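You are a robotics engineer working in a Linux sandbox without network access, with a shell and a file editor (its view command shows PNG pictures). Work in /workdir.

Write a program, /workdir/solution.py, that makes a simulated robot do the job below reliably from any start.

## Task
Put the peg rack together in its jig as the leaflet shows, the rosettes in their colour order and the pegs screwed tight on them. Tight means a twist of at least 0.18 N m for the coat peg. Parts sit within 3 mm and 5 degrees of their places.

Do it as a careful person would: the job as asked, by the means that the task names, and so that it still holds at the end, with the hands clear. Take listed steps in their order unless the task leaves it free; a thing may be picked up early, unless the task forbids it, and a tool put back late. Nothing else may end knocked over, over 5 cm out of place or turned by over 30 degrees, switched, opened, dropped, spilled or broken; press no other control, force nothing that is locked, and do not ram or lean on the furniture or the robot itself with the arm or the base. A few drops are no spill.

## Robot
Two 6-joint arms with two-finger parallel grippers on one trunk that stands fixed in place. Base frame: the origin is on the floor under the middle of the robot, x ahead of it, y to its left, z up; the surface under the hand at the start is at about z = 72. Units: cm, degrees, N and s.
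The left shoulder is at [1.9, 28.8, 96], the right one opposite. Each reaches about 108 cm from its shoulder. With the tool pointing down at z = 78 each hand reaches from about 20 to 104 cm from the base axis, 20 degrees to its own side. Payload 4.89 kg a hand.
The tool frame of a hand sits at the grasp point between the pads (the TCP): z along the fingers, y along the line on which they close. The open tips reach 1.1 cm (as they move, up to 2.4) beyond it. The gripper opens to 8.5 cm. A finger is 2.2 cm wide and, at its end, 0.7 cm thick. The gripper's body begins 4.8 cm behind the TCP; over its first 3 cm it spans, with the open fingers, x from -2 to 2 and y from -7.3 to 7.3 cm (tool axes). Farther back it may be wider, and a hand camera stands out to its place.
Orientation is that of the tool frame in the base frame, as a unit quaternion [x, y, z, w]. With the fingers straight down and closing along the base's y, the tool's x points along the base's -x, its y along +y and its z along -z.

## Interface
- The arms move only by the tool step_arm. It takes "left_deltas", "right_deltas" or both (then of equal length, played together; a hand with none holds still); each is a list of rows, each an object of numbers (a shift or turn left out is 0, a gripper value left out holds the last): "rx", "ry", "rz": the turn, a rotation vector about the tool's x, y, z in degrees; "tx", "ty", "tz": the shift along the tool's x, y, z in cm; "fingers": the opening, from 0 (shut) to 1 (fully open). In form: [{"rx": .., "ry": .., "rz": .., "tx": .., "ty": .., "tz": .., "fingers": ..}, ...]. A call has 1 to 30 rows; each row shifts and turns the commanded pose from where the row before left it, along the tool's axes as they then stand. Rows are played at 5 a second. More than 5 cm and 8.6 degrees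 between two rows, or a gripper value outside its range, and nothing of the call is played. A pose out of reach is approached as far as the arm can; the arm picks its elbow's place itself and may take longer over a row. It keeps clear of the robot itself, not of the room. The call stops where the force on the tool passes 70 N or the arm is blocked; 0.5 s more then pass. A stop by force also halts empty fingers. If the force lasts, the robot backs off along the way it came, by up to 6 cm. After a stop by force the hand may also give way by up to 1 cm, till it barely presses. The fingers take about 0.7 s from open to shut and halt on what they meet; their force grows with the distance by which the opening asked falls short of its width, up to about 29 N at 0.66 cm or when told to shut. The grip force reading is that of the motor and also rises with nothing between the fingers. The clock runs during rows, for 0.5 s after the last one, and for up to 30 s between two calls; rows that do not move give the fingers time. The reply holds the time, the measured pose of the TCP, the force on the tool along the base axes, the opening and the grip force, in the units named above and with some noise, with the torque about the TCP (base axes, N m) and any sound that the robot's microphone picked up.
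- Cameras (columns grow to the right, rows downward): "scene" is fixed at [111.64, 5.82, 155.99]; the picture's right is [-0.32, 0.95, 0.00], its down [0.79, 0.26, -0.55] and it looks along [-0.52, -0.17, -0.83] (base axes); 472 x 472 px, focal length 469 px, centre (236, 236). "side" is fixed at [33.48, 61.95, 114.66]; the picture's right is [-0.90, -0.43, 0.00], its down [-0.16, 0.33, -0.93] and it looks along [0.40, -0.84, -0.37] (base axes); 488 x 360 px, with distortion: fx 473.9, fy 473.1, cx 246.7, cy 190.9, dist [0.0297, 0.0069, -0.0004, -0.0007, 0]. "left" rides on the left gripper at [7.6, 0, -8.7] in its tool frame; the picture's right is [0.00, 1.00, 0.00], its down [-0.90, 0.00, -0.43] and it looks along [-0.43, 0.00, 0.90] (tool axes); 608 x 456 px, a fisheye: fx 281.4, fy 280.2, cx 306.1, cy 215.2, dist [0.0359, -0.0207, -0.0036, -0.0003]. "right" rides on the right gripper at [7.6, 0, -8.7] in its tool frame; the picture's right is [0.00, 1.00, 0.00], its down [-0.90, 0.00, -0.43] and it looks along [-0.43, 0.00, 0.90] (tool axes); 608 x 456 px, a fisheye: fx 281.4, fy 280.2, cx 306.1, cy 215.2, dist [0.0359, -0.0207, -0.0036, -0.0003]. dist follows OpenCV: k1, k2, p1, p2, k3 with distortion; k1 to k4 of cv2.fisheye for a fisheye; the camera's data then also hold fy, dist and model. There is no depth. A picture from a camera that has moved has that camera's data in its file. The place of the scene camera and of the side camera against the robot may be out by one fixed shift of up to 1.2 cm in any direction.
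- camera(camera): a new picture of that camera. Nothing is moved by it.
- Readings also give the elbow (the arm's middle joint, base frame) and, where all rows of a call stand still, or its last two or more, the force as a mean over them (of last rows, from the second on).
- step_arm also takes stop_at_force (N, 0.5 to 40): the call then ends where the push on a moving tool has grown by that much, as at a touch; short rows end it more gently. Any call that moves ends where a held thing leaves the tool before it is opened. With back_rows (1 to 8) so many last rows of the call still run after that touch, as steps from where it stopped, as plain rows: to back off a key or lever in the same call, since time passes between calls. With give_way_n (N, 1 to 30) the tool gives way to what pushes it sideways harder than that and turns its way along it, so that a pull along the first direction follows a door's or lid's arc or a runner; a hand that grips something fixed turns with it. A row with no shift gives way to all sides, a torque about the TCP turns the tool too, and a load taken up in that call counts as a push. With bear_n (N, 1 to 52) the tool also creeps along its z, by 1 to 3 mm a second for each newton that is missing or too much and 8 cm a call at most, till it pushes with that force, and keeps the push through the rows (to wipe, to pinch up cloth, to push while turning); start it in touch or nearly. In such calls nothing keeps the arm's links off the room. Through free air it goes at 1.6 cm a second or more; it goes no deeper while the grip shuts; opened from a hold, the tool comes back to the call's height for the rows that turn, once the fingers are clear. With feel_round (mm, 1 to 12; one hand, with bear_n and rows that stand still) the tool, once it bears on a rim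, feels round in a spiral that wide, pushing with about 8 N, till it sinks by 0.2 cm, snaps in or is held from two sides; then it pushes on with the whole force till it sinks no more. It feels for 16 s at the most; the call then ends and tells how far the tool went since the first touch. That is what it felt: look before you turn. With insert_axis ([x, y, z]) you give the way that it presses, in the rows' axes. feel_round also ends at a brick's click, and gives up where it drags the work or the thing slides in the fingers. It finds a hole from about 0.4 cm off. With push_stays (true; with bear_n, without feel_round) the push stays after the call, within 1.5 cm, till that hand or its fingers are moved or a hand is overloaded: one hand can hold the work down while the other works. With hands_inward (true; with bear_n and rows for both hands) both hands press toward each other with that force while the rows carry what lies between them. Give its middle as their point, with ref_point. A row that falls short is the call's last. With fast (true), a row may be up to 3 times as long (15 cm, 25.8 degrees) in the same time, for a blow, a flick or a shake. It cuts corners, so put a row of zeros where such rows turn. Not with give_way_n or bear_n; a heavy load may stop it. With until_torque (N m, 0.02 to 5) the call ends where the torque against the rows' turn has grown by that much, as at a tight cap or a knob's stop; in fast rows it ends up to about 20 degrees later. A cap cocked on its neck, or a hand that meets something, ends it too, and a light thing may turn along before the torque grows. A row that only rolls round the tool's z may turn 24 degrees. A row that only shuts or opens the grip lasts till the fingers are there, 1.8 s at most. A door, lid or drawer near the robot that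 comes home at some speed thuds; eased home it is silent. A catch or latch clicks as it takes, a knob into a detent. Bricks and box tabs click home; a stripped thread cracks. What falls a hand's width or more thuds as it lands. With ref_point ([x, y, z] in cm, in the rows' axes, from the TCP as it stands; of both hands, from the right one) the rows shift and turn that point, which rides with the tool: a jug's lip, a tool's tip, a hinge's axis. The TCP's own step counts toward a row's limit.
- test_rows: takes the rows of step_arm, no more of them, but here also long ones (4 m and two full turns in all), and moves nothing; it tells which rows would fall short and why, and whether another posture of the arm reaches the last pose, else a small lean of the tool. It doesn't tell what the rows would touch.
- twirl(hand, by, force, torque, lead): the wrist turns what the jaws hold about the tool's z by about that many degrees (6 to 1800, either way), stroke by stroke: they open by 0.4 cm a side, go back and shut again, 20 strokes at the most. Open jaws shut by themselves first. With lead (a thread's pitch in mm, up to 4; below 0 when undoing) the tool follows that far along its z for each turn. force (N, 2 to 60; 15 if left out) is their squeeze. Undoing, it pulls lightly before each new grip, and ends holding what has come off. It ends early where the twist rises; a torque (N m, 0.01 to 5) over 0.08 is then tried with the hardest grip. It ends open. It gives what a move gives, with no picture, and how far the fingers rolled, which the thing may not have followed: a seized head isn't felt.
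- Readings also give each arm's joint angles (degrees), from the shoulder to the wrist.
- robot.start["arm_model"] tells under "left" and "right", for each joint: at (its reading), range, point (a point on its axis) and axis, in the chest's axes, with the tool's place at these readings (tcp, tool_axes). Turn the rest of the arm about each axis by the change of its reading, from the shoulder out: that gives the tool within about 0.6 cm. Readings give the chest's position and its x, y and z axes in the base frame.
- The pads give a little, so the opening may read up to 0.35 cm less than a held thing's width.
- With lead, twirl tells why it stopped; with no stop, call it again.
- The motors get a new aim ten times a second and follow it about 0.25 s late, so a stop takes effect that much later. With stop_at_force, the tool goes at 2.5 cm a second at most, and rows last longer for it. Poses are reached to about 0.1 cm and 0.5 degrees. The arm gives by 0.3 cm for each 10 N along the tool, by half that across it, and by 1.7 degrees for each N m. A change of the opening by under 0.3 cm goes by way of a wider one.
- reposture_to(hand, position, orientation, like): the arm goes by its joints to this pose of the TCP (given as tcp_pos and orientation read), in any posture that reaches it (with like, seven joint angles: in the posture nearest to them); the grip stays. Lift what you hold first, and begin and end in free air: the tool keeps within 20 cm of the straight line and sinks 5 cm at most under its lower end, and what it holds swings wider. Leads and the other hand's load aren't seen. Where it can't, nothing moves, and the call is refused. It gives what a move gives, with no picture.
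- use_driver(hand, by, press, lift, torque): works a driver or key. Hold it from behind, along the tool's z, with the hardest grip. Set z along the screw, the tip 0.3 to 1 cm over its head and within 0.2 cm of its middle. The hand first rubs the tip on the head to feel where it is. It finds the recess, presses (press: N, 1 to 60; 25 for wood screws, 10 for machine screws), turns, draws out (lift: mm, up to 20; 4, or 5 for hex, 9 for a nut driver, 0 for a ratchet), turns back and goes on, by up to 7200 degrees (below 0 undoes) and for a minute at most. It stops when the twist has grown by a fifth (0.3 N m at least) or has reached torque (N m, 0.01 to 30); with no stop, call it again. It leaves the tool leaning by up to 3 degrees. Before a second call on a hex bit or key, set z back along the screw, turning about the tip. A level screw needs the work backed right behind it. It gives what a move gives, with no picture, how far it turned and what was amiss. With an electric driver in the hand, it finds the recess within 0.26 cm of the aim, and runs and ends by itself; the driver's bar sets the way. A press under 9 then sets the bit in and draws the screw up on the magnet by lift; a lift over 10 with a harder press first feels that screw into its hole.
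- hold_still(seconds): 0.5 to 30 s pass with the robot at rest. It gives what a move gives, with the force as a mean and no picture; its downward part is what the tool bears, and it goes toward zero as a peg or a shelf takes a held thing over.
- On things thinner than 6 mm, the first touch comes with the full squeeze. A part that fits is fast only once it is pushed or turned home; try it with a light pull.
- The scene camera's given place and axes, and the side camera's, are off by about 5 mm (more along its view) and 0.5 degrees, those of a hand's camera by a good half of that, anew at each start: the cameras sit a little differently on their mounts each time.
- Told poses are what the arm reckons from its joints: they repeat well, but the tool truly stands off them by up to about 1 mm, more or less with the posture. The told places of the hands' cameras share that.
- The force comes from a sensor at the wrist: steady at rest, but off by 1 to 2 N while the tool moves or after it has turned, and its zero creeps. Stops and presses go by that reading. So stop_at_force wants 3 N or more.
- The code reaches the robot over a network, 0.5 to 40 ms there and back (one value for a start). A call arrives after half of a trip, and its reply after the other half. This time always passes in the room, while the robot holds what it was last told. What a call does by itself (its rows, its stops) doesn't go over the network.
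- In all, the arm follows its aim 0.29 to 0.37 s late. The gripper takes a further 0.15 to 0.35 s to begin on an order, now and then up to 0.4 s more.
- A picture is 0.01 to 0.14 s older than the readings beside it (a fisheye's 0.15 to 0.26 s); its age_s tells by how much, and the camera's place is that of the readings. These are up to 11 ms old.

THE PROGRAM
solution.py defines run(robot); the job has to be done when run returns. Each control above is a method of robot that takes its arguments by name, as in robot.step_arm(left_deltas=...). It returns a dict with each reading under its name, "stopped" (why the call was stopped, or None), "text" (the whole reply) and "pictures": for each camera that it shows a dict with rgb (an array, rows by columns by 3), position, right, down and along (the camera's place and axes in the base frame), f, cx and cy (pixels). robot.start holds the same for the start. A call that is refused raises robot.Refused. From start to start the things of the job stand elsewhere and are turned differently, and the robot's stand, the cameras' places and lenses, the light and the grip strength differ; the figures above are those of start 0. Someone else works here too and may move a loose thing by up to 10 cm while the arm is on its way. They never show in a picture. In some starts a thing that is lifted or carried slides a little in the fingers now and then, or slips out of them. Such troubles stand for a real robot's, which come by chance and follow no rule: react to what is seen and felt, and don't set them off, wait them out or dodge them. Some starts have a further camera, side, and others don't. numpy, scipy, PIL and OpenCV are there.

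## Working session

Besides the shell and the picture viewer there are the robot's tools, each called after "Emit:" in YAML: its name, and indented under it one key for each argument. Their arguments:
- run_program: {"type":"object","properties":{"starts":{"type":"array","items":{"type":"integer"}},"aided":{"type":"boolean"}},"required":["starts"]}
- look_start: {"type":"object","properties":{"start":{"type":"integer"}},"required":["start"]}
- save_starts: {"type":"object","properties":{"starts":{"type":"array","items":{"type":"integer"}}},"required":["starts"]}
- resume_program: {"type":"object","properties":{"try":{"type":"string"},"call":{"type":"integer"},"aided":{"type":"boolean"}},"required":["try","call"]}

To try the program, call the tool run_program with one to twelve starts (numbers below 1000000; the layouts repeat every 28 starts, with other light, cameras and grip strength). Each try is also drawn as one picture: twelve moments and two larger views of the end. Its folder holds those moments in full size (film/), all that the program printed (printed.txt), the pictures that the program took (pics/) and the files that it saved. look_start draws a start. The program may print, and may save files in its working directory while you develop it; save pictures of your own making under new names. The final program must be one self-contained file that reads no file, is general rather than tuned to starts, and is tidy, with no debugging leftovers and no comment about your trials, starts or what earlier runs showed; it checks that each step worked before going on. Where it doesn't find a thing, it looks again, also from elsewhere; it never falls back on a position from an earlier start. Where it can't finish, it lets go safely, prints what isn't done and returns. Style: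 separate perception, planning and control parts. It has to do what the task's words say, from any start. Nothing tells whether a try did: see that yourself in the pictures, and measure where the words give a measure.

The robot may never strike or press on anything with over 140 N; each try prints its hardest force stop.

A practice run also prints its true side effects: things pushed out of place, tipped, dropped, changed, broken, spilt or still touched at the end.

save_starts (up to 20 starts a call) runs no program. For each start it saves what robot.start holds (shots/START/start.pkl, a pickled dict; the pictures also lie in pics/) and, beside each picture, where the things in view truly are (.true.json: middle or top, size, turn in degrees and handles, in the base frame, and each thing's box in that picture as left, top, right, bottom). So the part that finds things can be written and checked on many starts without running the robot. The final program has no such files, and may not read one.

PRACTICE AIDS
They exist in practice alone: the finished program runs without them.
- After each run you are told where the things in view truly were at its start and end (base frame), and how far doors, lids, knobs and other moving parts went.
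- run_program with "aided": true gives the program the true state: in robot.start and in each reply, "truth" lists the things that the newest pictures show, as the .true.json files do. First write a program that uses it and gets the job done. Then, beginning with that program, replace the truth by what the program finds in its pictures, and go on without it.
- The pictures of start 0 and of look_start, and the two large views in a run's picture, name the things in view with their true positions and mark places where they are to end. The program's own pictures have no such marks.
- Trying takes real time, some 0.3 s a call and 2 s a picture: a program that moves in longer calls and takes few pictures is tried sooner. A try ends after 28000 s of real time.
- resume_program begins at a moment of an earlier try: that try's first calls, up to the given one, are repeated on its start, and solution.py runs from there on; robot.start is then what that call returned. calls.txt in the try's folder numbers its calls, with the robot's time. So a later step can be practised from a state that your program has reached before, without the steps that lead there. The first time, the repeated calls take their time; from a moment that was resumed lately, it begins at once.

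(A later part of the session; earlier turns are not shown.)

Emit:
run_program:
  starts: [1008,1009,1010,1011,1012,1013,1014,1015]

```text
start 1008: the program ran to its end; ended at 599 s after 296 calls; force stops 0; side effects: none; picture: runs/026_start1008/film.png
truly, at the start (base frame, cm): red rosette middle [74.5, 19.0, 74.3], turned -90.0 degrees; yellow rosette middle [62.5, 19.0, 74.3], turned -90.0 degrees; green rosette middle [80.5, 19.0, 74.3], turned -90.0 degrees; blue rosette middle [68.5, 19.0, 74.3], turned -90.0 degrees; shelf bracket middle [61.5, 1.0, 76.5], turned -90.0 degrees; shelf bracket middle [61.5, -8.0, 76.5], turned -90.0 degrees; shelf bracket middle [61.5, -17.0, 76.5], turned -90.0 degrees; rack shelf middle [83.3, -8.0, 77.1], turned -90.0 degrees; coat peg middle [61.7, -39.5, 75.7], turned 100.0 degrees; coat peg middle [74.9, -36.6, 75.7], turned -34.0 degrees; coat peg middle [56.7, -31.6, 74.8], turned 90.0 degrees; coat peg middle [82.1, -33.5, 75.7], turned -86.0 degrees; rack back middle [73.5, -8.0, 74.7], turned -90.0 degrees; rack jig middle [71.5, -8.0, 73.3], turned -90.0 degrees
truly, at the end (base frame, cm): red rosette middle [70.7, 5.6, 75.1], turned -91.0 degrees; yellow rosette middle [70.8, -2.5, 75.1], turned -90.0 degrees; green rosette middle [70.7, -13.5, 75.1], turned -91.0 degrees; blue rosette middle [70.8, -21.4, 75.1], turned -91.0 degrees; shelf bracket middle [74.7, 10.0, 76.9], turned 0.0 degrees; shelf bracket middle [74.7, -7.9, 76.9], turned 0.0 degrees; shelf bracket middle [74.8, -26.0, 76.9], turned 0.0 degrees; rack shelf middle [77.7, -8.0, 77.5], turned -90.0 degrees; coat peg middle [70.7, -21.4, 78.3], turned 85.0 degrees; coat peg middle [70.7, -2.4, 78.3], turned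 -49.0 degrees; coat peg middle [70.7, 5.6, 78.3], turned 75.0 degrees; coat peg middle [70.7, -13.4, 78.3], turned -131.0 degrees; sanding block middle [85.0, 31.5, 73.5], turned -2.0 degrees; small scrubbing brush middle [84.5, 39.3, 73.7], turned 2.0 degrees; tin of wax middle [85.5, -58.0, 74.0], turned -90.0 degrees; rack back middle [73.5, -7.9, 74.7], turned -90.0 degrees
truly, parts that move: mist button slides from 0 (shut) to 5 (open) mm: -0 at the start, -0 to -0 on the way, -0 at the end
A peg is screwed on with 0.28 N m.
A peg is screwed on with 0.28 N m.
A peg is screwed on with 0.28 N m.
A peg is screwed on with 0.28 N m.
The rack is assembled.

start 1009: the program ran to its end; ended at 630 s after 315 calls; force stops 0; side effects: none; picture: runs/026_start1009/film.png
truly, at the start (base frame, cm): red rosette middle [79.5, 34.0, 74.3], turned -90.0 degrees; yellow rosette middle [67.5, 34.0, 74.3], turned -90.0 degrees; green rosette middle [85.5, 34.0, 74.3], turned -90.0 degrees; blue rosette middle [73.5, 34.0, 74.3], turned -90.0 degrees; shelf bracket middle [66.5, 16.0, 76.5], turned -90.0 degrees; shelf bracket middle [66.5, 7.0, 76.5], turned -90.0 degrees; shelf bracket middle [66.5, -2.0, 76.5], turned -90.0 degrees; rack shelf middle [88.3, 7.0, 77.1], turned -90.0 degrees; coat peg middle [86.1, -15.9, 75.7], turned -2.0 degrees; coat peg middle [77.4, -19.6, 75.7], turned -64.0 degrees; coat peg middle [65.1, -11.0, 75.7], turned 5.0 degrees; coat peg middle [98.5, -15.6, 74.8], turned -84.0 degrees; rack back middle [78.5, 7.0, 74.7], turned -90.0 degrees; rack jig middle [76.5, 7.0, 73.3], turned -90.0 degrees
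truly, at the end (base frame, cm): red rosette middle [75.8, 20.5, 75.1], turned -90.0 degrees; yellow rosette middle [75.8, 12.4, 75.1], turned -90.0 degrees; green rosette middle [75.7, 1.5, 75.1], turned -92.0 degrees; blue rosette middle [75.7, -6.5, 75.1], turned -90.0 degrees; shelf bracket middle [79.8, 25.0, 76.9], turned 0.0 degrees; shelf bracket middle [79.8, 7.0, 76.9], turned 0.0 degrees; shelf bracket middle [79.7, -11.0, 76.9], turned 0.0 degrees; rack shelf middle [82.7, 7.0, 77.5], turned -90.0 degrees; coat peg middle [75.7, 1.5, 78.3], turned -65.0 degrees; coat peg middle [75.8, 12.5, 78.3], turned -82.0 degrees; coat peg middle [75.8, 20.5, 78.3], turned -43.0 degrees; coat peg middle [75.7, -6.5, 78.3], turned -114.0 degrees; sanding block middle [90.0, 46.5, 73.5], turned -2.0 degrees; small scrubbing brush middle [89.5, 54.3, 73.7], turned 2.0 degrees; tin of wax middle [90.5, -43.0, 74.0], turned -90.0 degrees; rack back middle [78.5, 7.0, 74.7], turned -90.0 degrees
A peg is screwed on with 0.28 N m.
A peg is screwed on with 0.28 N m.
A peg is screwed on with 0.28 N m.
A peg is screwed on with 0.28 N m.
The rack is assembled.

start 1010: the program ran to its end; ended at 720 s after 356 calls; force stops 0; side effects: none; picture: runs/026_start1010/film.png
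truly, at the start (base frame, cm): red rosette middle [79.5, 29.0, 74.3], turned -90.0 degrees; yellow rosette middle [67.5, 29.0, 74.3], turned -90.0 degrees; green rosette middle [85.5, 29.0, 74.3], turned -90.0 degrees; blue rosette middle [73.5, 29.0, 74.3], turned -90.0 degrees; shelf bracket middle [66.5, 11.0, 76.5], turned -90.0 degrees; shelf bracket middle [66.5, 2.0, 76.5], turned -90.0 degrees; shelf bracket middle [66.5, -7.0, 76.5], turned -90.0 degrees; rack shelf middle [88.3, 2.0, 77.1], turned -90.0 degrees; coat peg middle [88.2, -28.7, 75.7], turned 81.0 degrees; coat peg middle [71.4, -27.6, 75.7], turned -56.0 degrees; coat peg middle [62.1, -26.8, 74.8], turned -109.0 degrees; coat peg middle [84.5, -39.1, 74.8], turned 42.0 degrees; rack jig middle [76.5, 2.0, 73.3], turned -90.0 degrees; rack back middle [78.5, 2.0, 74.7], turned -90.0 degrees
truly, at the end (base frame, cm): red rosette middle [75.7, 15.4, 75.1], turned -91.0 degrees; yellow rosette middle [75.8, 7.5, 75.1], turned -90.0 degrees; green rosette middle [75.8, -3.5, 75.1], turned -91.0 degrees; blue rosette middle [75.7, -11.5, 75.1], turned -90.0 degrees; shelf bracket middle [79.8, 19.9, 76.9], turned 0.0 degrees; shelf bracket middle [79.8, 1.9, 76.9], turned 0.0 degrees; shelf bracket middle [79.8, -16.1, 76.9], turned 0.0 degrees; rack shelf middle [82.7, 1.9, 77.5], turned -90.0 degrees; coat peg middle [75.7, -3.6, 78.3], turned 68.0 degrees; coat peg middle [75.7, 7.4, 78.3], turned -68.0 degrees; coat peg middle [75.7, 15.4, 78.3], turned -122.0 degrees; coat peg middle [75.7, -11.6, 78.3], turned 29.0 degrees; sanding block middle [90.0, 41.5, 73.5], turned -2.0 degrees; small scrubbing brush middle [89.5, 49.3, 73.7], turned 2.0 degrees; tin of wax middle [90.5, -48.0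, 74.0], turned -90.0 degrees; rack back middle [78.5, 1.9, 74.7], turned -90.0 degrees
truly, parts that move: mist button slides from 0 (shut) to 5 (open) mm: -0 at the start, -0 to -0 on the way, -0 at the end
A peg is screwed on with 0.20 N m.
A peg is screwed on with 0.20 N m.
A peg is screwed on with 0.22 N m.
A peg is screwed on with 0.20 N m.
The rack is assembled.

start 1011: the program ran to its end; ended at 664 s after 317 calls; force stops 0; side effects: none; picture: runs/026_start1011/film.png
truly, at the start (base frame, cm): red rosette middle [84.5, 29.0, 74.3], turned -90.0 degrees; yellow rosette middle [72.5, 29.0, 74.3], turned -90.0 degrees; green rosette middle [90.5, 29.0, 74.3], turned -90.0 degrees; blue rosette middle [78.5, 29.0, 74.3], turned -90.0 degrees; shelf bracket middle [71.5, 11.0, 76.5], turned -90.0 degrees; shelf bracket middle [71.5, 2.0, 76.5], turned -90.0 degrees; shelf bracket middle [71.5, -7.0, 76.5], turned -90.0 degrees; rack shelf middle [93.3, 2.0, 77.1], turned -90.0 degrees; coat peg middle [73.8, -18.3, 75.7], turned 55.0 degrees; coat peg middle [84.4, -30.9, 74.8], turned -131.0 degrees; coat peg middle [90.6, -26.9, 75.7], turned 60.0 degrees; coat peg middle [91.1, -36.0, 74.8], turned 67.0 degrees; rack back middle [83.5, 2.0, 74.7], turned -90.0 degrees; rack jig middle [81.5, 2.0, 73.3], turned -90.0 degrees; sanding block middle [95.0, 41.5, 73.5], turned -2.0 degrees; rack leaflet middle [106.5, 14.9, 86.2], turned -86.0 degrees
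truly, at the end (base frame, cm): red rosette middle [80.8, 15.5, 75.1], turned -91.0 degrees; yellow rosette middle [80.8, 7.5, 75.1], turned -91.0 degrees; green rosette middle [80.8, -3.5, 75.1], turned -90.0 degrees; blue rosette middle [80.8, -11.4, 75.1], turned -90.0 degrees; shelf bracket middle [84.8, 20.0, 76.9], turned 0.0 degrees; shelf bracket middle [84.8, 2.0, 76.9], turned 0.0 degrees; shelf bracket middle [84.8, -16.0, 76.9], turned 0.0 degrees; rack shelf middle [87.8, 2.0, 77.5], turned -90.0 degrees; coat peg middle [80.8, 15.5, 78.3], turned 41.0 degrees; coat peg middle [80.8, -3.5, 78.3], turned -144.0 degrees; coat peg middle [80.8, 7.5, 78.3], turned 47.0 degrees; coat peg middle [80.8, -11.5, 78.3], turned 53.0 degrees; sanding block middle [95.0, 41.5, 73.5], turned -2.0 degrees; small scrubbing brush middle [94.5, 49.3, 73.7], turned 2.0 degrees; tin of wax middle [95.5, -48.0, 74.0], turned -90.0 degrees; rack back middle [83.6, 2.0, 74.7], turned -90.0 degrees
truly, parts that move: mist button slides from 0 (shut) to 5 (open) mm: -0 at the start, -0 to -0 on the way, -0 at the end
A peg is screwed on with 0.26 N m.
A peg is screwed on with 0.28 N m.
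A peg is screwed on with 0.26 N m.
A peg is screwed on with 0.28 N m.
The rack is assembled.

start 1012: the program ran to its end; ended at 612 s after 302 calls; force stops 0; side effects: none; picture: runs/026_start1012/film.png
truly, at the start (base frame, cm): red rosette middle [79.5, 29.0, 74.3], turned -90.0 degrees; yellow rosette middle [67.5, 29.0, 74.3], turned -90.0 degrees; green rosette middle [85.5, 29.0, 74.3], turned -90.0 degrees; blue rosette middle [73.5, 29.0, 74.3], turned -90.0 degrees; shelf bracket middle [66.5, 11.0, 76.5], turned -90.0 degrees; shelf bracket middle [66.5, 2.0, 76.5], turned -90.0 degrees; shelf bracket middle [66.5, -7.0, 76.5], turned -90.0 degrees; rack shelf middle [88.3, 2.0, 77.1], turned -90.0 degrees; coat peg middle [63.5, -20.7, 75.7], turned -72.0 degrees; coat peg middle [74.8, -21.2, 75.7], turned -153.0 degrees; coat peg middle [84.4, -24.8, 75.7], turned 16.0 degrees; coat peg middle [88.8, -34.6, 74.8], turned 70.0 degrees; rack back middle [78.5, 2.0, 74.7], turned -90.0 degrees; rack jig middle [76.5, 2.0, 73.3], turned -90.0 degrees; sanding block middle [90.0, 41.5, 73.5], turned -2.0 degrees; small scrubbing brush middle [89.5, 49.3, 73.7], turned 2.0 degrees
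truly, at the end (base frame, cm): red rosette middle [75.7, 15.5, 75.1], turned -90.0 degrees; yellow rosette middle [75.7, 7.4, 75.1], turned -90.0 degrees; green rosette middle [75.7, -3.5, 75.1], turned -91.0 degrees; blue rosette middle [75.7, -11.6, 75.1], turned -90.0 degrees; shelf bracket middle [79.7, 20.0, 76.9], turned 0.0 degrees; shelf bracket middle [79.6, -16.1, 76.9], turned 0.0 degrees; shelf bracket middle [79.7, 2.0, 76.9], turned 0.0 degrees; rack shelf middle [82.6, 2.0, 77.5], turned -90.0 degrees; coat peg middle [75.7, 15.5, 78.3], turned -87.0 degrees; coat peg middle [75.7, 7.5, 78.3], turned -167.0 degrees; coat peg middle [75.7, -3.5, 78.3], turned 4.0 degrees; coat peg middle [75.7, -11.5, 78.3], turned 52.0 degrees; sanding block middle [90.0, 41.5, 73.5], turned -2.0 degrees; small scrubbing brush middle [89.5, 49.3, 73.7], turned 2.0 degrees; tin of wax middle [90.5, -48.0, 74.0], turned -90.0 degrees; rack back middle [78.5, 2.0, 74.7], turned -90.0 degrees
truly, parts that move: mist button slides from 0 (shut) to 5 (open) mm: -0 at the start, -0 to -0 on the way, -0 at the end
A peg is screwed on with 0.26 N m.
A peg is screwed on with 0.28 N m.
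A peg is screwed on with 0.28 N m.
A peg is screwed on with 0.26 N m.
The rack is assembled.

start 1013: the program ran to its end; ended at 802 s after 389 calls; force stops 0; side effects: none; picture: runs/026_start1013/film.png
truly, at the start (base frame, cm): red rosette middle [74.5, 24.0, 74.3], turned -90.0 degrees; yellow rosette middle [62.5, 24.0, 74.3], turned -90.0 degrees; green rosette middle [80.5, 24.0, 74.3], turned -90.0 degrees; blue rosette middle [68.5, 24.0, 74.3], turned -90.0 degrees; shelf bracket middle [61.5, 6.0, 76.5], turned -90.0 degrees; shelf bracket middle [61.5, -3.0, 76.5], turned -90.0 degrees; shelf bracket middle [61.5, -12.0, 76.5], turned -90.0 degrees; rack shelf middle [83.3, -3.0, 77.1], turned -90.0 degrees; coat peg middle [59.7, -36.3, 74.8], turned -43.0 degrees; coat peg middle [67.0, -37.0, 73.5], turned 4.0 degrees; coat peg middle [80.6, -28.6, 75.7], turned 87.0 degrees; coat peg middle [79.6, -34.2, 75.7], turned 108.0 degrees; sanding block middle [85.0, 36.5, 73.5], turned -2.0 degrees; small scrubbing brush middle [84.5, 44.3, 73.7], turned 2.0 degrees; sponge middle [84.5, 52.2, 73.6]; tin of wax middle [85.5, -53.0, 74.0], turned -90.0 degrees
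truly, at the end (base frame, cm): red rosette middle [70.8, 10.4, 75.1], turned -90.0 degrees; yellow rosette middle [70.8, 2.4, 75.1], turned -91.0 degrees; green rosette middle [70.8, -8.6, 75.1], turned -91.0 degrees; blue rosette middle [70.7, -16.5, 75.1], turned -90.0 degrees; shelf bracket middle [74.7, 15.0, 76.9], turned 0.0 degrees; shelf bracket middle [74.7, -21.0, 76.9], turned 0.0 degrees; shelf bracket middle [74.7, -3.0, 76.9], turned 0.0 degrees; rack shelf middle [77.7, -3.0, 77.5], turned -90.0 degrees; coat peg middle [70.7, -8.5, 78.3], turned -59.0 degrees; coat peg middle [70.7, -16.5, 78.3], turned -158.0 degrees; coat peg middle [70.8, 10.5, 78.3], turned 41.0 degrees; coat peg middle [70.7, 2.5, 78.3], turned 94.0 degrees; sanding block middle [85.0, 36.5, 73.5], turned -2.0 degrees; small scrubbing brush middle [84.5, 44.3, 73.7], turned 2.0 degrees; tin of wax middle [85.5, -53.0, 74.0], turned -90.0 degrees; rack back middle [73.5, -3.0, 74.7], turned -90.0 degrees
A peg is screwed on with 0.28 N m.
A peg is screwed on with 0.28 N m.
A peg is screwed on with 0.28 N m.
A peg is screwed on with 0.28 N m.
Trouble: the bracket does not go into its place.
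The rack is assembled.

start 1014: the program ran to its end; ended at 628 s after 297 calls; force stops 0; side effects: none; picture: runs/026_start1014/film.png
truly, at the start (base frame, cm): red rosette middle [64.5, 34.0, 74.3], turned -90.0 degrees; yellow rosette middle [52.5, 34.0, 74.3], turned -90.0 degrees; green rosette middle [70.5, 34.0, 74.3], turned -90.0 degrees; blue rosette middle [58.5, 34.0, 74.3], turned -90.0 degrees; shelf bracket middle [51.5, 16.0, 76.5], turned -90.0 degrees; shelf bracket middle [51.5, 7.0, 76.5], turned -90.0 degrees; shelf bracket middle [51.5, -2.0, 76.5], turned -90.0 degrees; rack shelf middle [73.3, 7.0, 77.1], turned -90.0 degrees; coat peg middle [47.8, -25.8, 74.8], turned -118.0 degrees; coat peg middle [55.1, -19.5, 75.7], turned -105.0 degrees; coat peg middle [48.3, -13.7, 75.7], turned 28.0 degrees; coat peg middle [71.9, -24.0, 75.7], turned 38.0 degrees; rack back middle [63.5, 7.0, 74.7], turned -90.0 degrees; rack jig middle [61.5, 7.0, 73.3], turned -90.0 degrees; rack leaflet middle [89.9, 12.8, 86.2], turned -91.0 degrees; sanding block middle [75.0, 46.5, 73.5], turned -2.0 degrees
truly, at the end (base frame, cm): red rosette middle [60.8, 20.5, 75.1], turned -91.0 degrees; yellow rosette middle [60.8, 12.5, 75.1], turned -91.0 degrees; green rosette middle [60.7, 1.5, 75.1], turned -90.0 degrees; blue rosette middle [60.7, -6.5, 75.1], turned -90.0 degrees; shelf bracket middle [64.7, 25.0, 76.9], turned 0.0 degrees; shelf bracket middle [64.7, -11.0, 76.9], turned 0.0 degrees; shelf bracket middle [64.7, 7.0, 76.9], turned 0.0 degrees; rack shelf middle [67.7, 7.0, 77.5], turned -90.0 degrees; coat peg middle [60.7, -6.5, 78.3], turned -134.0 degrees; coat peg middle [60.7, 12.5, 78.3], turned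 -119.0 degrees; coat peg middle [60.7, 20.5, 78.3], turned 13.0 degrees; coat peg middle [60.7, 1.5, 78.3], turned 19.0 degrees; sanding block middle [75.0, 46.5, 73.5], turned -2.0 degrees; small scrubbing brush middle [74.5, 54.3, 73.7], turned 2.0 degrees; tin of wax middle [75.5, -43.0, 74.0], turned -90.0 degrees; rack back middle [63.5, 7.0, 74.7], turned -90.0 degrees
truly, parts that move: mist button slides from 0 (shut) to 5 (open) mm: -0 at the start, -0 to -0 on the way, -0 at the end
A peg is screwed on with 0.28 N m.
A peg is screwed on with 0.28 N m.
A peg is screwed on with 0.28 N m.
A peg is screwed on with 0.28 N m.
The rack is assembled.

start 1015: the program ran to its end; ended at 656 s after 312 calls; force stops 0; side effects: none; picture: runs/026_start1015/film.png
truly, at the start (base frame, cm): red rosette middle [84.5, 34.0, 74.3], turned -90.0 degrees; yellow rosette middle [72.5, 34.0, 74.3], turned -90.0 degrees; green rosette middle [90.5, 34.0, 74.3], turned -90.0 degrees; blue rosette middle [78.5, 34.0, 74.3], turned -90.0 degrees; shelf bracket middle [71.5, 16.0, 76.5], turned -90.0 degrees; shelf bracket middle [71.5, 7.0, 76.5], turned -90.0 degrees; shelf bracket middle [71.5, -2.0, 76.5], turned -90.0 degrees; rack shelf middle [93.3, 7.0, 77.1], turned -90.0 degrees; coat peg middle [72.7, -12.9, 75.7], turned -164.0 degrees; coat peg middle [87.8, -15.8, 75.7], turned -175.0 degrees; coat peg middle [81.9, -19.9, 75.7], turned 46.0 degrees; coat peg middle [89.5, -22.1, 75.7], turned -151.0 degrees; rack jig middle [81.5, 7.0, 73.3], turned -90.0 degrees; rack back middle [83.5, 7.0, 74.7], turned -90.0 degrees
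truly, at the end (base frame, cm): red rosette middle [80.6, 20.5, 75.1], turned -91.0 degrees; yellow rosette middle [80.6, 12.5, 75.1], turned -90.0 degrees; green rosette middle [80.6, 1.4, 75.1], turned -91.0 degrees; blue rosette middle [80.7, -6.6, 75.1], turned -106.0 degrees; shelf bracket middle [84.6, 24.9, 76.9], turned 0.0 degrees; shelf bracket middle [84.6, 7.0, 76.9], turned 0.0 degrees; shelf bracket middle [84.6, -11.1, 76.9], turned 0.0 degrees; rack shelf middle [87.6, 7.0, 77.5], turned -90.0 degrees; coat peg middle [80.6, 20.4, 78.3], turned 178.0 degrees; coat peg middle [80.6, 1.4, 78.3], turned 167.0 degrees; coat peg middle [80.6, 12.4, 78.3], turned 28.0 degrees; coat peg middle [80.6, -6.6, 78.3], turned -168.0 degrees; sanding block middle [95.0, 46.5, 73.5], turned -2.0 degrees; small scrubbing brush middle [94.5, 54.3, 73.7], turned 2.0 degrees; tin of wax middle [95.5, -43.0, 74.0], turned -90.0 degrees; rack back middle [83.4, 6.9, 74.7], turned -90.0 degrees
truly, parts that move: mist button slides from 0 (shut) to 5 (open) mm: -0 at the start, -0 to -0 on the way, -0 at the end
A peg is screwed on with 0.28 N m.
A peg is screwed on with 0.28 N m.
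A peg is screwed on with 0.28 N m.
A peg is screwed on with 0.28 N m.
The rack is assembled.
```

View /workdir/runs/026_start1015/film.png

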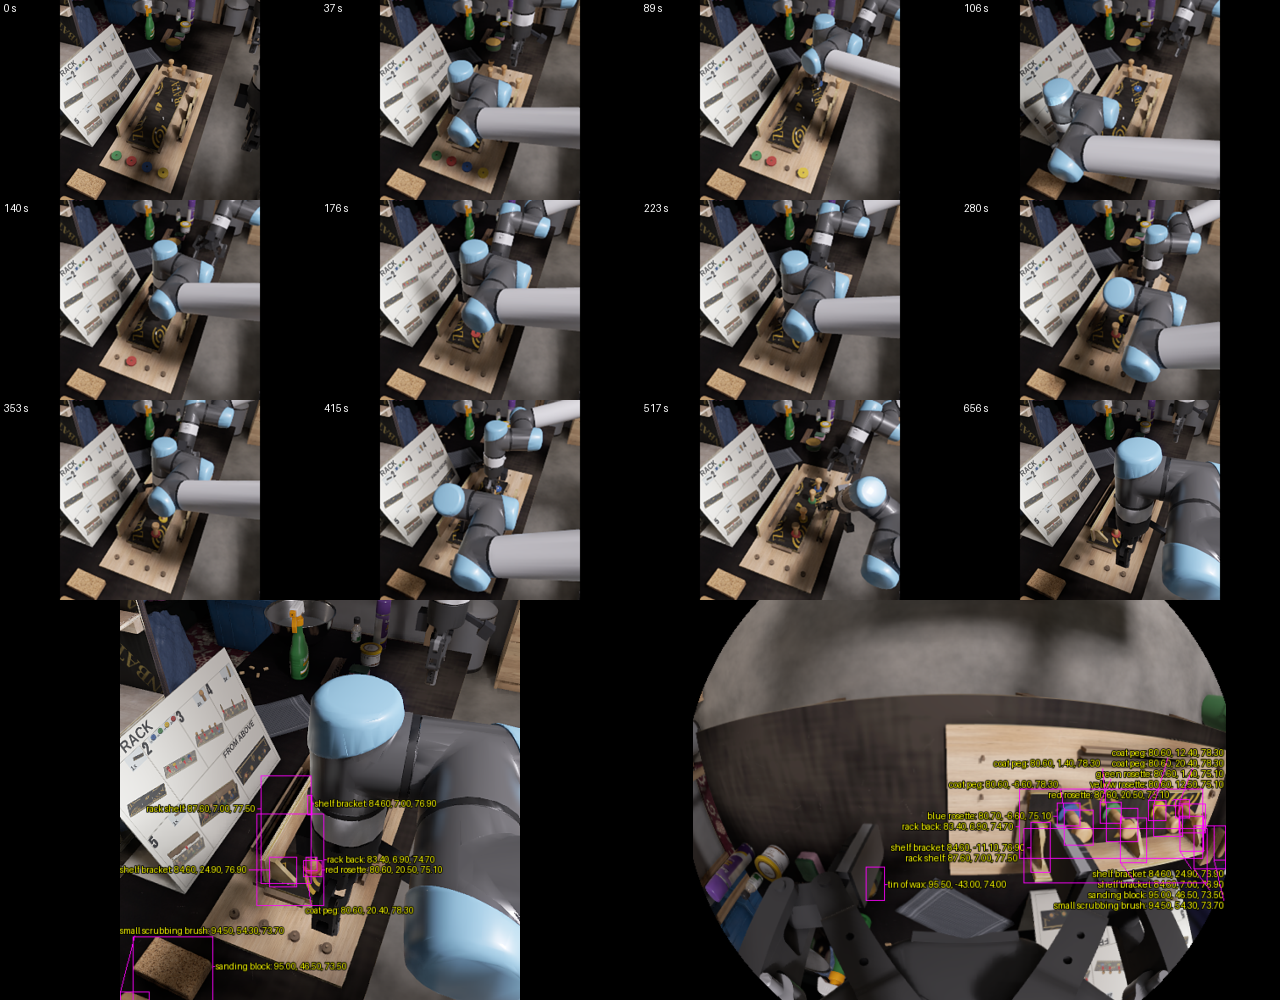

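```bash
cd /workdir; ls runs/026_start1013 runs/026_start1015; wc -l src/*.py
```

```text
runs/026_start1013:
calls.txt
film
film.png
pics
printed.txt
solution.py

runs/026_start1015:
calls.txt
film
film.png
pics
printed.txt
solution.py
  268 src/a_model.py
  188 src/b_view.py
  436 src/c_find.py
  377 src/d_plan.py
  191 src/e_control.py
  501 src/f_job.py
   41 src/z_dev.py
 2002 total
```

```bash
cd /workdir && ls runs/026_start1015/pics | grep png | head -60 | tr '\n' ' '; echo; cat src/f_job.py
```

```text
000_left.png 000_right.png 000_scene.png 000_side.png 003_left.png 004_right.png 006_left.png 007_right.png 010_left.png 011_right.png 013_left.png 014_right.png 017_left.png 018_right.png 027_left.png 031_left.png 040_left.png 041_right.png 046_left.png 047_right.png 053_left.png 062_left.png 063_right.png 068_left.png 069_right.png 075_left.png 083_left.png 084_right.png 089_left.png 090_right.png 095_left.png 104_left.png 105_right.png 109_left.png 110_right.png 116_left.png 125_left.png 126_right.png 153_left.png 157_right.png 164_right.png 165_left.png 170_right.png 173_left.png 181_left.png 182_right.png 207_left.png 210_right.png 218_right.png 219_left.png 243_right.png 247_right.png 254_right.png 255_left.png 279_right.png 283_left.png 290_left.png 291_right.png 298_left.png 299_right.png 


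# ======================================================================================
# The job
# ======================================================================================

# Where the left hand looks from (x, y, z and yaw in the rack's frame); the right one mirrors it.
SURVEYS = (
    [(-9, 30, 17, 0), (0, 22, 15, 80), (8, 29, 17, 0), (0, 19, 15, -80), (-8, 14, 19, 0)],
    [(-14, 13, 15, 0), (-13, 24, 14, -40), (-2, 40, 20, 0), (9, 22, 20, -40), (3, 13, 16, 0)])
ROUND_A_SPOT = ((-6, 0), (3, 7), (3, -7))
RACK_IN_DOUBT = 3  # after so many views in a row that it does not fit, the rack is sought anew
NEAR_THE_JIG = box(-24, 26, -50, 44, -5, 10)


@dataclass(eq=False)
class Place:
    """Where a part belongs."""
    shape: Shape
    colour: str
    pose: np.ndarray
    entry: float  # how far it sinks between meeting its stud or slot and coming to rest
    part: Part = None
    twist: float = 0.0

    @property
    def filled(self):
        return self.part is not None and self.part.fitted and self.holds(self.part.pose)

    @property
    def done(self):
        return self.filled and (self.shape is not PEG or self.twist >= TIGHT)

    def suits(self, part):
        return (part.shape, part.colour) == (self.shape, self.colour)

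    def holds(self, pose):
        """Whether a part at this pose sits here, as far as pictures tell; a peg may be loose."""
        off = inverse(self.pose) @ pose
        turned_by = tilt_of(off) if self.shape.round else angle_of(off)
        apart = np.linalg.norm(self.shape.middle(pose) - self.shape.middle(self.pose))
        most_apart, most_turned = (1.0, 15) if self.shape is PEG else (0.4, 6)
        return apart < most_apart and turned_by < most_turned

    def receive(self, part):
        self.part, part.pose, part.fitted = part, self.pose, True


def rack_places(rack, colours):
    """The places of the parts, in the order of the leaflet's steps."""
    rosettes = [Place(ROSETTE, colour, rack @ shift(STUD_X, y), STUD_TOP)
                for colour, y in zip(colours, STUD_YS)]
    bare_stud = STUD_TOP - ROSETTE.height - THREAD
    pegs = [Place(PEG, "peg", rack @ shift(STUD_X, y, ROSETTE.height), bare_stud) for y in STUD_YS]
    brackets = [Place(BRACKET, "ply", rack @ shift(BRACKET_X, y, -TAB), TAB) for y in BRACKET_YS]
    shelf = Place(SHELF, "wood", rack @ shift(SHELF_X, 0, -TAB), TAB)
    return rosettes[::-1] + pegs + brackets + [shelf]


class Job:
    """Looks, plans and acts in turn until every place is filled."""

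    def __init__(self, robot):
        self.body = Body(robot)
        self.arms = self.body.arms
        self.bench = Bench(None)
        self.planner = Planner({hand: arm.chain for hand, arm in self.arms.items()}, self.bench)
        self.places = []
        self.misfits = 0

    # ---------------------------------------------------------------- moving about

    def other(self, arm):
        return next(other for other in self.arms.values() if other is not arm)

    def travel(self, ends, opening=None):
        """Takes each arm in `ends` to its pose by a clear way; empty fingers open as asked."""
        for _ in range(3):
            rows = {}
            for arm, end in ends.items():
                way = self.planner.route(arm.hand, arm.pose, end, max(arm.width, opening or 0),
                                         arm.load, 3.0 if arm.load else 4.0)
                rows[arm.hand] = arm.rows(way) + [dict(row) for row in STILL]
                if opening is not None:
                    rows[arm.hand][0].update(fingers_row(opening))
            if self.body.play(rows):
                raise Trouble("an arm was stopped on its way")
            ends = {arm: end for arm, end in ends.items() if distance(arm.pose, end) > 0.6
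                    or angle_of(inverse(end) @ arm.pose) > 2}
            if not ends:
                return
            note("fell short", [six(inverse(end) @ arm.pose) for arm, end in ends.items()])
        raise Trouble("an arm did not get to where it was sent")

    def make_room(self, arm, poses):
        """Sends the other arm to where it is out of the way of these poses."""
        other = self.other(arm)
        self.travel({other: self.planner.standby(other.hand, [arm.pose, *poses])}, FULL_OPENING)

    # ---------------------------------------------------------------- looking

    def snap(self, arm):
        view = self.body.view(arm.hand)
        tones = (self.bench.wood_tone(view), arm.wood, np.median(view.tones, (0, 1)))
        view.wood = arm.wood = next(tone for tone in tones if tone is not None)
        return view

    def look(self, arm):
        """A new view, aligned with the rack by the edges of the back and the jig."""
        view = self.snap(arm)
        _, rack, support = fit_jig([view], self.bench, np.zeros(6), (0.1, 0.1, 0, 0, 0, 0.12))
        arm.drift = self.bench.rack @ inverse(rack) if support > 0.3 else shift()
        self.misfits = 0 if support > 0.3 else self.misfits + 1
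        view.pose = arm.drift @ view.pose
        arm.check_load()
        note("look", arm.hand, support, six(inverse(rack) @ self.bench.rack)[[0, 1, 5]], view=view, job=self)
        if self.misfits >= RACK_IN_DOUBT:
            raise Trouble("the rack is not where it was")
        return view

    def survey(self, stations, look):
        """Both hands look from several places; returns each arm's views."""
        views = {arm: [] for arm in self.arms.values()}
        for x, y, z, yaw in stations:
            self.travel({self.arms[hand]: self.planner.viewpoint(hand, x, side * y, z, side * yaw)
                         for hand, side in SIDES.items()}, FULL_OPENING)
            for arm in views:
                views[arm].append(look(arm))
        return views

    def find_rack(self):
        """Finds the rack, and how the hands' cameras sit; returns the views taken for it."""
        views = [self.body.view(*named) for named in self.body.robot.start["pictures"].items()]
        for stations in (SURVEYS[0], SURVEYS[0], SURVEYS[0] + SURVEYS[1]):
            self.bench.rack = find_jig(views)
            if self.bench.rack is None:
                for hand, arm in self.arms.items():
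                    arm.glide(shift(0, 6 * SIDES[hand], 3) @ arm.pose)
                views = [self.body.view(camera) for camera in ("scene", *SIDES)]
                continue
            taken = self.survey(stations, self.snap)
            views = [view for own in taken.values() for view in own]
            if self.calibrate(taken):
                self.feel_height()
                self.calibrate(taken)
                return views
        raise Trouble("the jig is not to be seen")

    def calibrate(self, views):
        """Fits the cameras' mounts and the rack's pose to each arm's views; True if they fit."""
        spreads = (0.35, 0.35, 0.35, 0.5, 0.5, 0.5), (0.8, 0.8, 0, 0, 0, 1.2)
        fits = {arm: fit_jig(own, self.bench, *spreads) for arm, own in views.items()}
        (_, one, support), (_, two, also) = fits.values()
        note("calibrate", *[(six(m), six(r), round(s, 2)) for m, r, s in fits.values()])
        if min(support, also) < 0.4 or distance(one, two) > 0.5:
            return False
        for arm, (mount, _, _) in fits.items():
            arm.mount = arm.mount @ mount
        apart = inverse(one) @ two
        self.bench.rack = one @ nudge(np.r_[apart[:3, 3], turn_vector(apart)] / 2)
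        return True

    def follow_rack(self):
        """Finds the rack anew if it has been shifted; the parts have mostly gone with it."""
        if self.misfits < RACK_IN_DOUBT:
            return
        old, taken = self.bench.rack, self.survey(SURVEYS[0], self.snap)
        rough = find_jig([view for own in taken.values() for view in own])
        if rough is not None:
            self.bench.rack = shift(z=old[2, 3] - rough[2, 3]) @ rough
        if not self.calibrate(taken):
            self.bench.rack = old
            raise Trouble("the back is not to be seen in its jig")
        self.misfits = 0
        for thing in self.places + self.bench.parts:
            if thing.pose is not None and thing.shape is not LEAFLET:
                thing.pose = self.bench.rack @ inverse(old) @ thing.pose

    def feel_height(self):
        """Corrects the rack's height by a light touch of shut fingers on the back."""
        spots = {hand: self.bench.rack @ shift(1.5, 14 * side, tip_reach(0)) @ DOWN
                 for hand, side in SIDES.items()}
        risk, hand = min((self.planner.risk(hand, shift(z=2) @ spot, 0), hand)
                         for hand, spot in spots.items())
        if risk == np.inf:
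            raise Trouble("the rack is out of reach")
        arm, touch = self.arms[hand], spots[hand]
        self.travel({arm: shift(z=12) @ touch}, 0)
        arm.glide(shift(z=2.5) @ touch)
        if not arm.feel(shift(z=-2.5) @ touch, 0.3):
            raise Trouble("the back is not where it was seen")
        note("height", arm.pose[2, 3] - touch[2, 3])
        self.bench.rack = shift(z=arm.pose[2, 3] - touch[2, 3]) @ self.bench.rack
        arm.glide(shift(z=12) @ touch, 4.0)

    def missing(self):
        return [part for part in self.bench.parts if part.pose is None]

    def review(self, views):
        """Forgets the places of parts that the views show to be there no longer.

        Of the fitted parts, only a bracket can be knocked out of its place.
        """
        for part in self.bench.parts:
            if (part.pose is not None and (part.shape is BRACKET or part in self.bench.loose())
                    and sum(is_gone(part, view, self.bench) for view in views) > len(views) / 3):
                part.lose()

    def find_in_slots(self, views):
        """Sees whether a missing bracket or shelf sits in one of the open slots."""
        for place, part in itertools.product(self.places, self.missing()):
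            if place.suits(part) and not (place.filled or part.fitted or part.shape.round):
                pose, support = fit_placed(part, place.pose, views, self.bench)
                note("in slot?", part, support, six(inverse(place.pose) @ pose))
                if (support or 0) > 1.15 * CLEARLY_SEEN[part.shape] and place.holds(pose):
                    place.receive(part)

    def find_missing(self, views, area):
        self.find_in_slots(views)
        for (shape, _), group in itertools.groupby(self.missing(), lambda p: (p.shape, p.colour)):
            parts = list(group)
            if shape is LEAFLET:
                parts[0].pose = find_leaflet(views, self.bench)
            elif shape is SHELF:
                find_shelf(parts[0], views, self.bench)
            else:
                find_parts(parts, views, self.bench, area)

    def search_round(self, spot, height):
        """Looks for the missing parts near a spot, from three sides."""
        x, y, _ = apply(inverse(self.bench.rack), spot)
        arm = self.arms["left" if spot[1] > 0 else "right"]
        stations = [self.planner.viewpoint(arm.hand, x + dx, y + dy, height)
                    for dx, dy in ROUND_A_SPOT]
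        self.make_room(arm, stations)
        views = []
        for station in stations:
            self.travel({arm: station}, FULL_OPENING)
            views.append(self.look(arm))
        self.review(views)
        self.find_missing(views, drum(17, -5, 10, x, y).moved(self.bench.rack))

    def follow_clues(self):
        """Looks wherever a small part was last seen, and again from nearer if that leaves doubt."""
        for height in (14, 12, 10):
            for part in self.missing():
                spot, part.last_seen = part.last_seen, None
                if part.pose is None and spot is not None and part.shape is not SHELF:
                    self.search_round(spot, height)
        for part in self.bench.parts:
            part.last_seen = None

    def search(self, wanted):
        """Looks for lost parts and for the wanted ones; returns the wanted ones that are there."""
        lost = [part for part in self.missing() if part.last_seen is not None]
        self.follow_clues()
        for stations in SURVEYS[::-1]:
            if any(part.pose is None for part in lost) or all(part.pose is None for part in wanted):
                views = [view for own in self.survey(stations, self.look).values() for view in own]
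                self.find_missing(views, NEAR_THE_JIG.moved(self.bench.rack))
                self.follow_clues()
        return [part for part in wanted if part.pose is not None and not part.fitted]

    def read_leaflet(self, leaflet):
        """The rosettes' colours from left to right, as the leaflet shows them."""
        arm = self.arms["left"]
        for back, aside in ((9, 0), (7, 3), (12, -3)):
            x, y, z = apply(inverse(self.bench.rack) @ leaflet.pose, SHEET_ROSETTES.mean(0))
            station = self.planner.viewpoint(arm.hand, x - back, y + aside, z + 7, pitch=40)
            self.make_room(arm, [upright(station @ DOWN) @ DOWN])
            self.travel({arm: station}, FULL_OPENING)
            view = self.snap(arm)
            pose, support = fit_outline(LEAFLET, "paper", leaflet.pose, [view], [],
                                        (0.4, 0.4, 0, 0, 0, 1))
            note("sheet", support, six(inverse(leaflet.pose) @ pose), view=view, job=self)
            fits = (support or 0) > CLEARLY_SEEN[LEAFLET]
            order = read_colour_order(view, pose if fits else leaflet.pose)
            if order:
                return order
            found = find_leaflet([view], self.bench)
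            leaflet.pose = leaflet.pose if found is None else found
        raise Trouble("the colour order cannot be read from the leaflet")

    def measure_grip(self, arm):
        """Sees from both hands how the held part sits in the fingers; returns how far it slid."""
        part, other = arm.load, self.other(arm)
        self.travel({other: self.planner.lookout(other.hand, arm.pose, arm.width, part)})
        views = [self.look(arm), self.look(other)]
        pose, support = fit_held(part, arm.pose, views, self.bench)
        if not part.confirm(support):
            raise Trouble(f"the {part} does not show in the fingers as it should")
        slides = apply(pose, part.shape.skin) - apply(part.pose, part.shape.skin)
        part.pose, arm.grip = pose, inverse(pose) @ arm.pose
        return np.linalg.norm(slides, axis=1).max()

    # ---------------------------------------------------------------- assembling

    def approach(self, arm, transfer):
        """Goes over a part, and takes a close look at whether it is still where it was seen."""
        part = transfer.part
        tool = part.pose @ transfer.grip
        self.make_room(arm, [tool, transfer.goal @ transfer.grip])
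        self.travel({arm: backed_off(tool, HOVER)}, transfer.width + FINGER_ROOM)
        view = self.look(arm)
        pose, support = refit(part, part.pose, [view], self.bench, 0.2)
        if (support or 0) < FAINTLY_SEEN:
            views = [view, self.look(self.other(arm))]
            pose, support = refit(part, part.pose, views, self.bench, 0.2)
        note("relook", part, support, six(inverse(part.pose) @ pose))
        if not part.confirm(support) or distance(pose, part.pose) > 0.6:
            part.lose()
        else:
            part.pose = pose
        self.review([view])
        for lost in self.missing():
            if lost.last_seen is not None:
                raise Trouble(f"the {lost} is not where it was")

    def bring(self, arm, goal, entry):
        """Carries the held part to just over its goal, allowing for any slide in the fingers."""
        part = arm.load
        beside_brackets = shift(x=1.6 if part.shape is SHELF else 0)
        entering = shift(z=max(entry / 2, part.shape.drop + 0.5)) @ goal
        for _ in range(3):
            self.travel({arm: shift(z=entry + 1.6) @ goal @ beside_brackets @ arm.grip})
            slid = self.measure_grip(arm)
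            if not self.planner.possible(arm.hand, entering @ arm.grip, arm.width, part):
                raise Trouble(f"the {part} has slid too far in the fingers")
            if slid < 0.4:
                break

    def set_down(self, arm, spot):
        """Puts the held part on a free spot, or in its groove, and sees where it comes to rest."""
        part, entry = arm.load, 0.0 if arm.load.shape.round else 1.7
        self.bring(arm, spot, entry)
        if entry:
            arm.seat(spot, entry)
        else:
            arm.glide(shift(z=1.0) @ spot @ arm.grip, 1.0)
            arm.feel(shift(z=-0.8) @ spot @ arm.grip, 0.2)
        arm.release()
        part.pose, support = refit(part, spot, [self.look(arm)], self.bench, 0.3)
        note("set down", support, six(inverse(spot) @ part.pose))
        if (support or 0) < 0.25:
            part.lose()

    def insert(self, arm, place, goal):
        """Puts the held part in its place, and checks the result."""
        part = arm.load
        rest = shift(z=THREAD if part.shape is PEG else 0) @ goal
        for _ in range(3):
            self.bring(arm, rest, place.entry)
            if arm.seat(rest, place.entry):
                break
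            arm.glide(shift(z=place.entry + 1.6 - arm.height_over(rest)) @ arm.pose)
        else:
            self.misfits = RACK_IN_DOUBT
            raise Trouble(f"the {part} does not go into its place")
        if part.shape is PEG:
            self.screw_on(arm, part, place)
            return
        arm.release()
        views = [self.look(arm), self.look(self.other(arm))]
        part.pose, support = fit_placed(part, place.pose, views, self.bench)
        note("placed", part, support, six(inverse(place.pose) @ part.pose))
        if part.confirm(support) and place.holds(part.pose):
            place.receive(part)
        else:
            part.lose()
        self.review(views[:1])

    def screw_on(self, arm, peg, place):
        """With the fingers round a peg that stands on its stud, screws it tight."""
        peg.lose()  # until it binds, it may still come off
        place.twist = arm.screw(place.pose)
        place.receive(peg)
        print(f"A peg is screwed on with {place.twist:.2f} N m." if place.done
              else "A peg is on its stud, but does not get tight.")
        self.review([self.look(arm)])

    def advance(self, place, parts):
        """Takes the next step toward filling a place with one of these parts."""
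        part = next((part for part in parts if place.holds(part.pose)), None)
        if part and part.shape is not PEG:
            place.receive(part)
            return
        transfer = self.planner.transfer([part] if part else parts, place.pose)
        if transfer is None:
            for part in parts:
                part.lose()
            raise Trouble(f"there is no way to take hold of a {part}")
        note("==== transfer", transfer.part, self.planner.cost, transfer.hand, transfer.final, six(inverse(self.bench.rack) @ transfer.part.pose @ transfer.grip @ DOWN), six(inverse(self.bench.rack) @ transfer.goal @ transfer.grip @ DOWN))
        arm = self.arms[transfer.hand]
        self.approach(arm, transfer)
        if part:
            arm.feel(part.pose @ transfer.grip, 0.5)
            self.screw_on(arm, part, place)
            return
        self.planner.failed.append(transfer.part.pose @ transfer.grip)
        arm.grasp(transfer.part, transfer.grip, transfer.width)
        self.planner.failed.pop()
        arm.lift()
        if transfer.final:
            self.insert(arm, place, transfer.goal)
        else:
            self.set_down(arm, transfer.goal)

    def put_aside(self, arm):
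        """Sets down what the arm holds: on a free spot if it gets to one, else where it is."""
        part = arm.load
        tool = self.planner.refuge(arm.hand, part, arm.grip, arm.width)
        if tool is not None:
            with suppress(Trouble):
                self.make_room(arm, [arm.pose, tool])
                self.travel({arm: shift(z=3) @ tool})
        if arm.load:
            to_table = self.bench.rack[2, 3] + TABLE_Z - 0.5 - part.middle[2]
            arm.feel(shift(z=to_table) @ arm.pose, 0.3)
            arm.release()
            part.lose()

    def let_go(self):
        """Empties the hands, and lifts them if they are down among the parts."""
        for arm in self.arms.values():
            if arm.load:
                self.put_aside(arm)
            low = self.bench.rack[2, 3] + 10 - arm.pose[2, 3]
            if low > 1:
                arm.set_fingers(arm.width + 0.8)
                arm.glide(backed_off(arm.pose, low))

    def fill(self, place):
        """Works at a place until its part sits in it, starting over after any trouble."""
        vain_searches = 0
        for _ in range(12):
            try:
                self.let_go()
                self.follow_rack()
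                parts = self.search([part for part in self.bench.loose() if place.suits(part)])
                if parts and not place.filled:
                    self.advance(place, parts)
                vain_searches += not parts
            except Trouble as trouble:
                print(f"Trouble: {trouble}.")
                note("trouble", str(trouble), job=self)
            if place.filled:
                return
            if vain_searches == 2:
                raise Trouble(f"the {place.shape.name} could not be found")
        raise Trouble(f"the {place.shape.name} could not be fitted")

    def take_stock(self):
        """Finds the rack and the parts round it; returns the leaflet."""
        views = self.find_rack()
        leaflet = Part(LEAFLET, "paper")
        self.bench.parts += [Part(SHELF, "wood"), leaflet]
        self.bench.parts += [Part(BRACKET, "ply") for _ in BRACKET_YS]
        self.bench.parts += [Part(PEG, "peg") for _ in STUD_YS]
        self.bench.parts += [Part(ROSETTE, hue) for hue in HUES]
        self.find_missing(views, NEAR_THE_JIG.moved(self.bench.rack))
        return leaflet

    def assemble(self):
        leaflet = self.take_stock()
        if not self.search([leaflet]):
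            raise Trouble("the leaflet is not to be seen")
        for part in self.missing():
            self.search([part])
        self.places = rack_places(self.bench.rack, self.read_leaflet(leaflet))
        for _ in range(2 * len(self.places)):
            place = next((place for place in self.places if not place.filled), None)
            if place is None:
                return
            self.fill(place)

    def withdraw(self):
        """Ends with empty hands, well clear of the rack."""
        if self.bench.rack is not None:
            self.let_go()
            self.travel({self.arms[hand]: self.planner.viewpoint(hand, -14, 30 * side, 22)
                         for hand, side in SIDES.items()}, FULL_OPENING)
            note("end", job=self)

    def report(self):
        undone = [str(Part(place.shape, place.colour)) for place in self.places if not place.done]
        if not self.places:
            print("Not done: no part is fitted.")
        elif undone:
            print("Not done: " + ", ".join(undone) + ".")
        else:
            print("The rack is assembled.")


def run(robot):
    job = Job(robot)
    for stage in (job.assemble, job.withdraw):
        try:
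            stage()
        except (Trouble, robot.Refused) as trouble:
            print(f"Giving up: {trouble}.")
    job.report()
```

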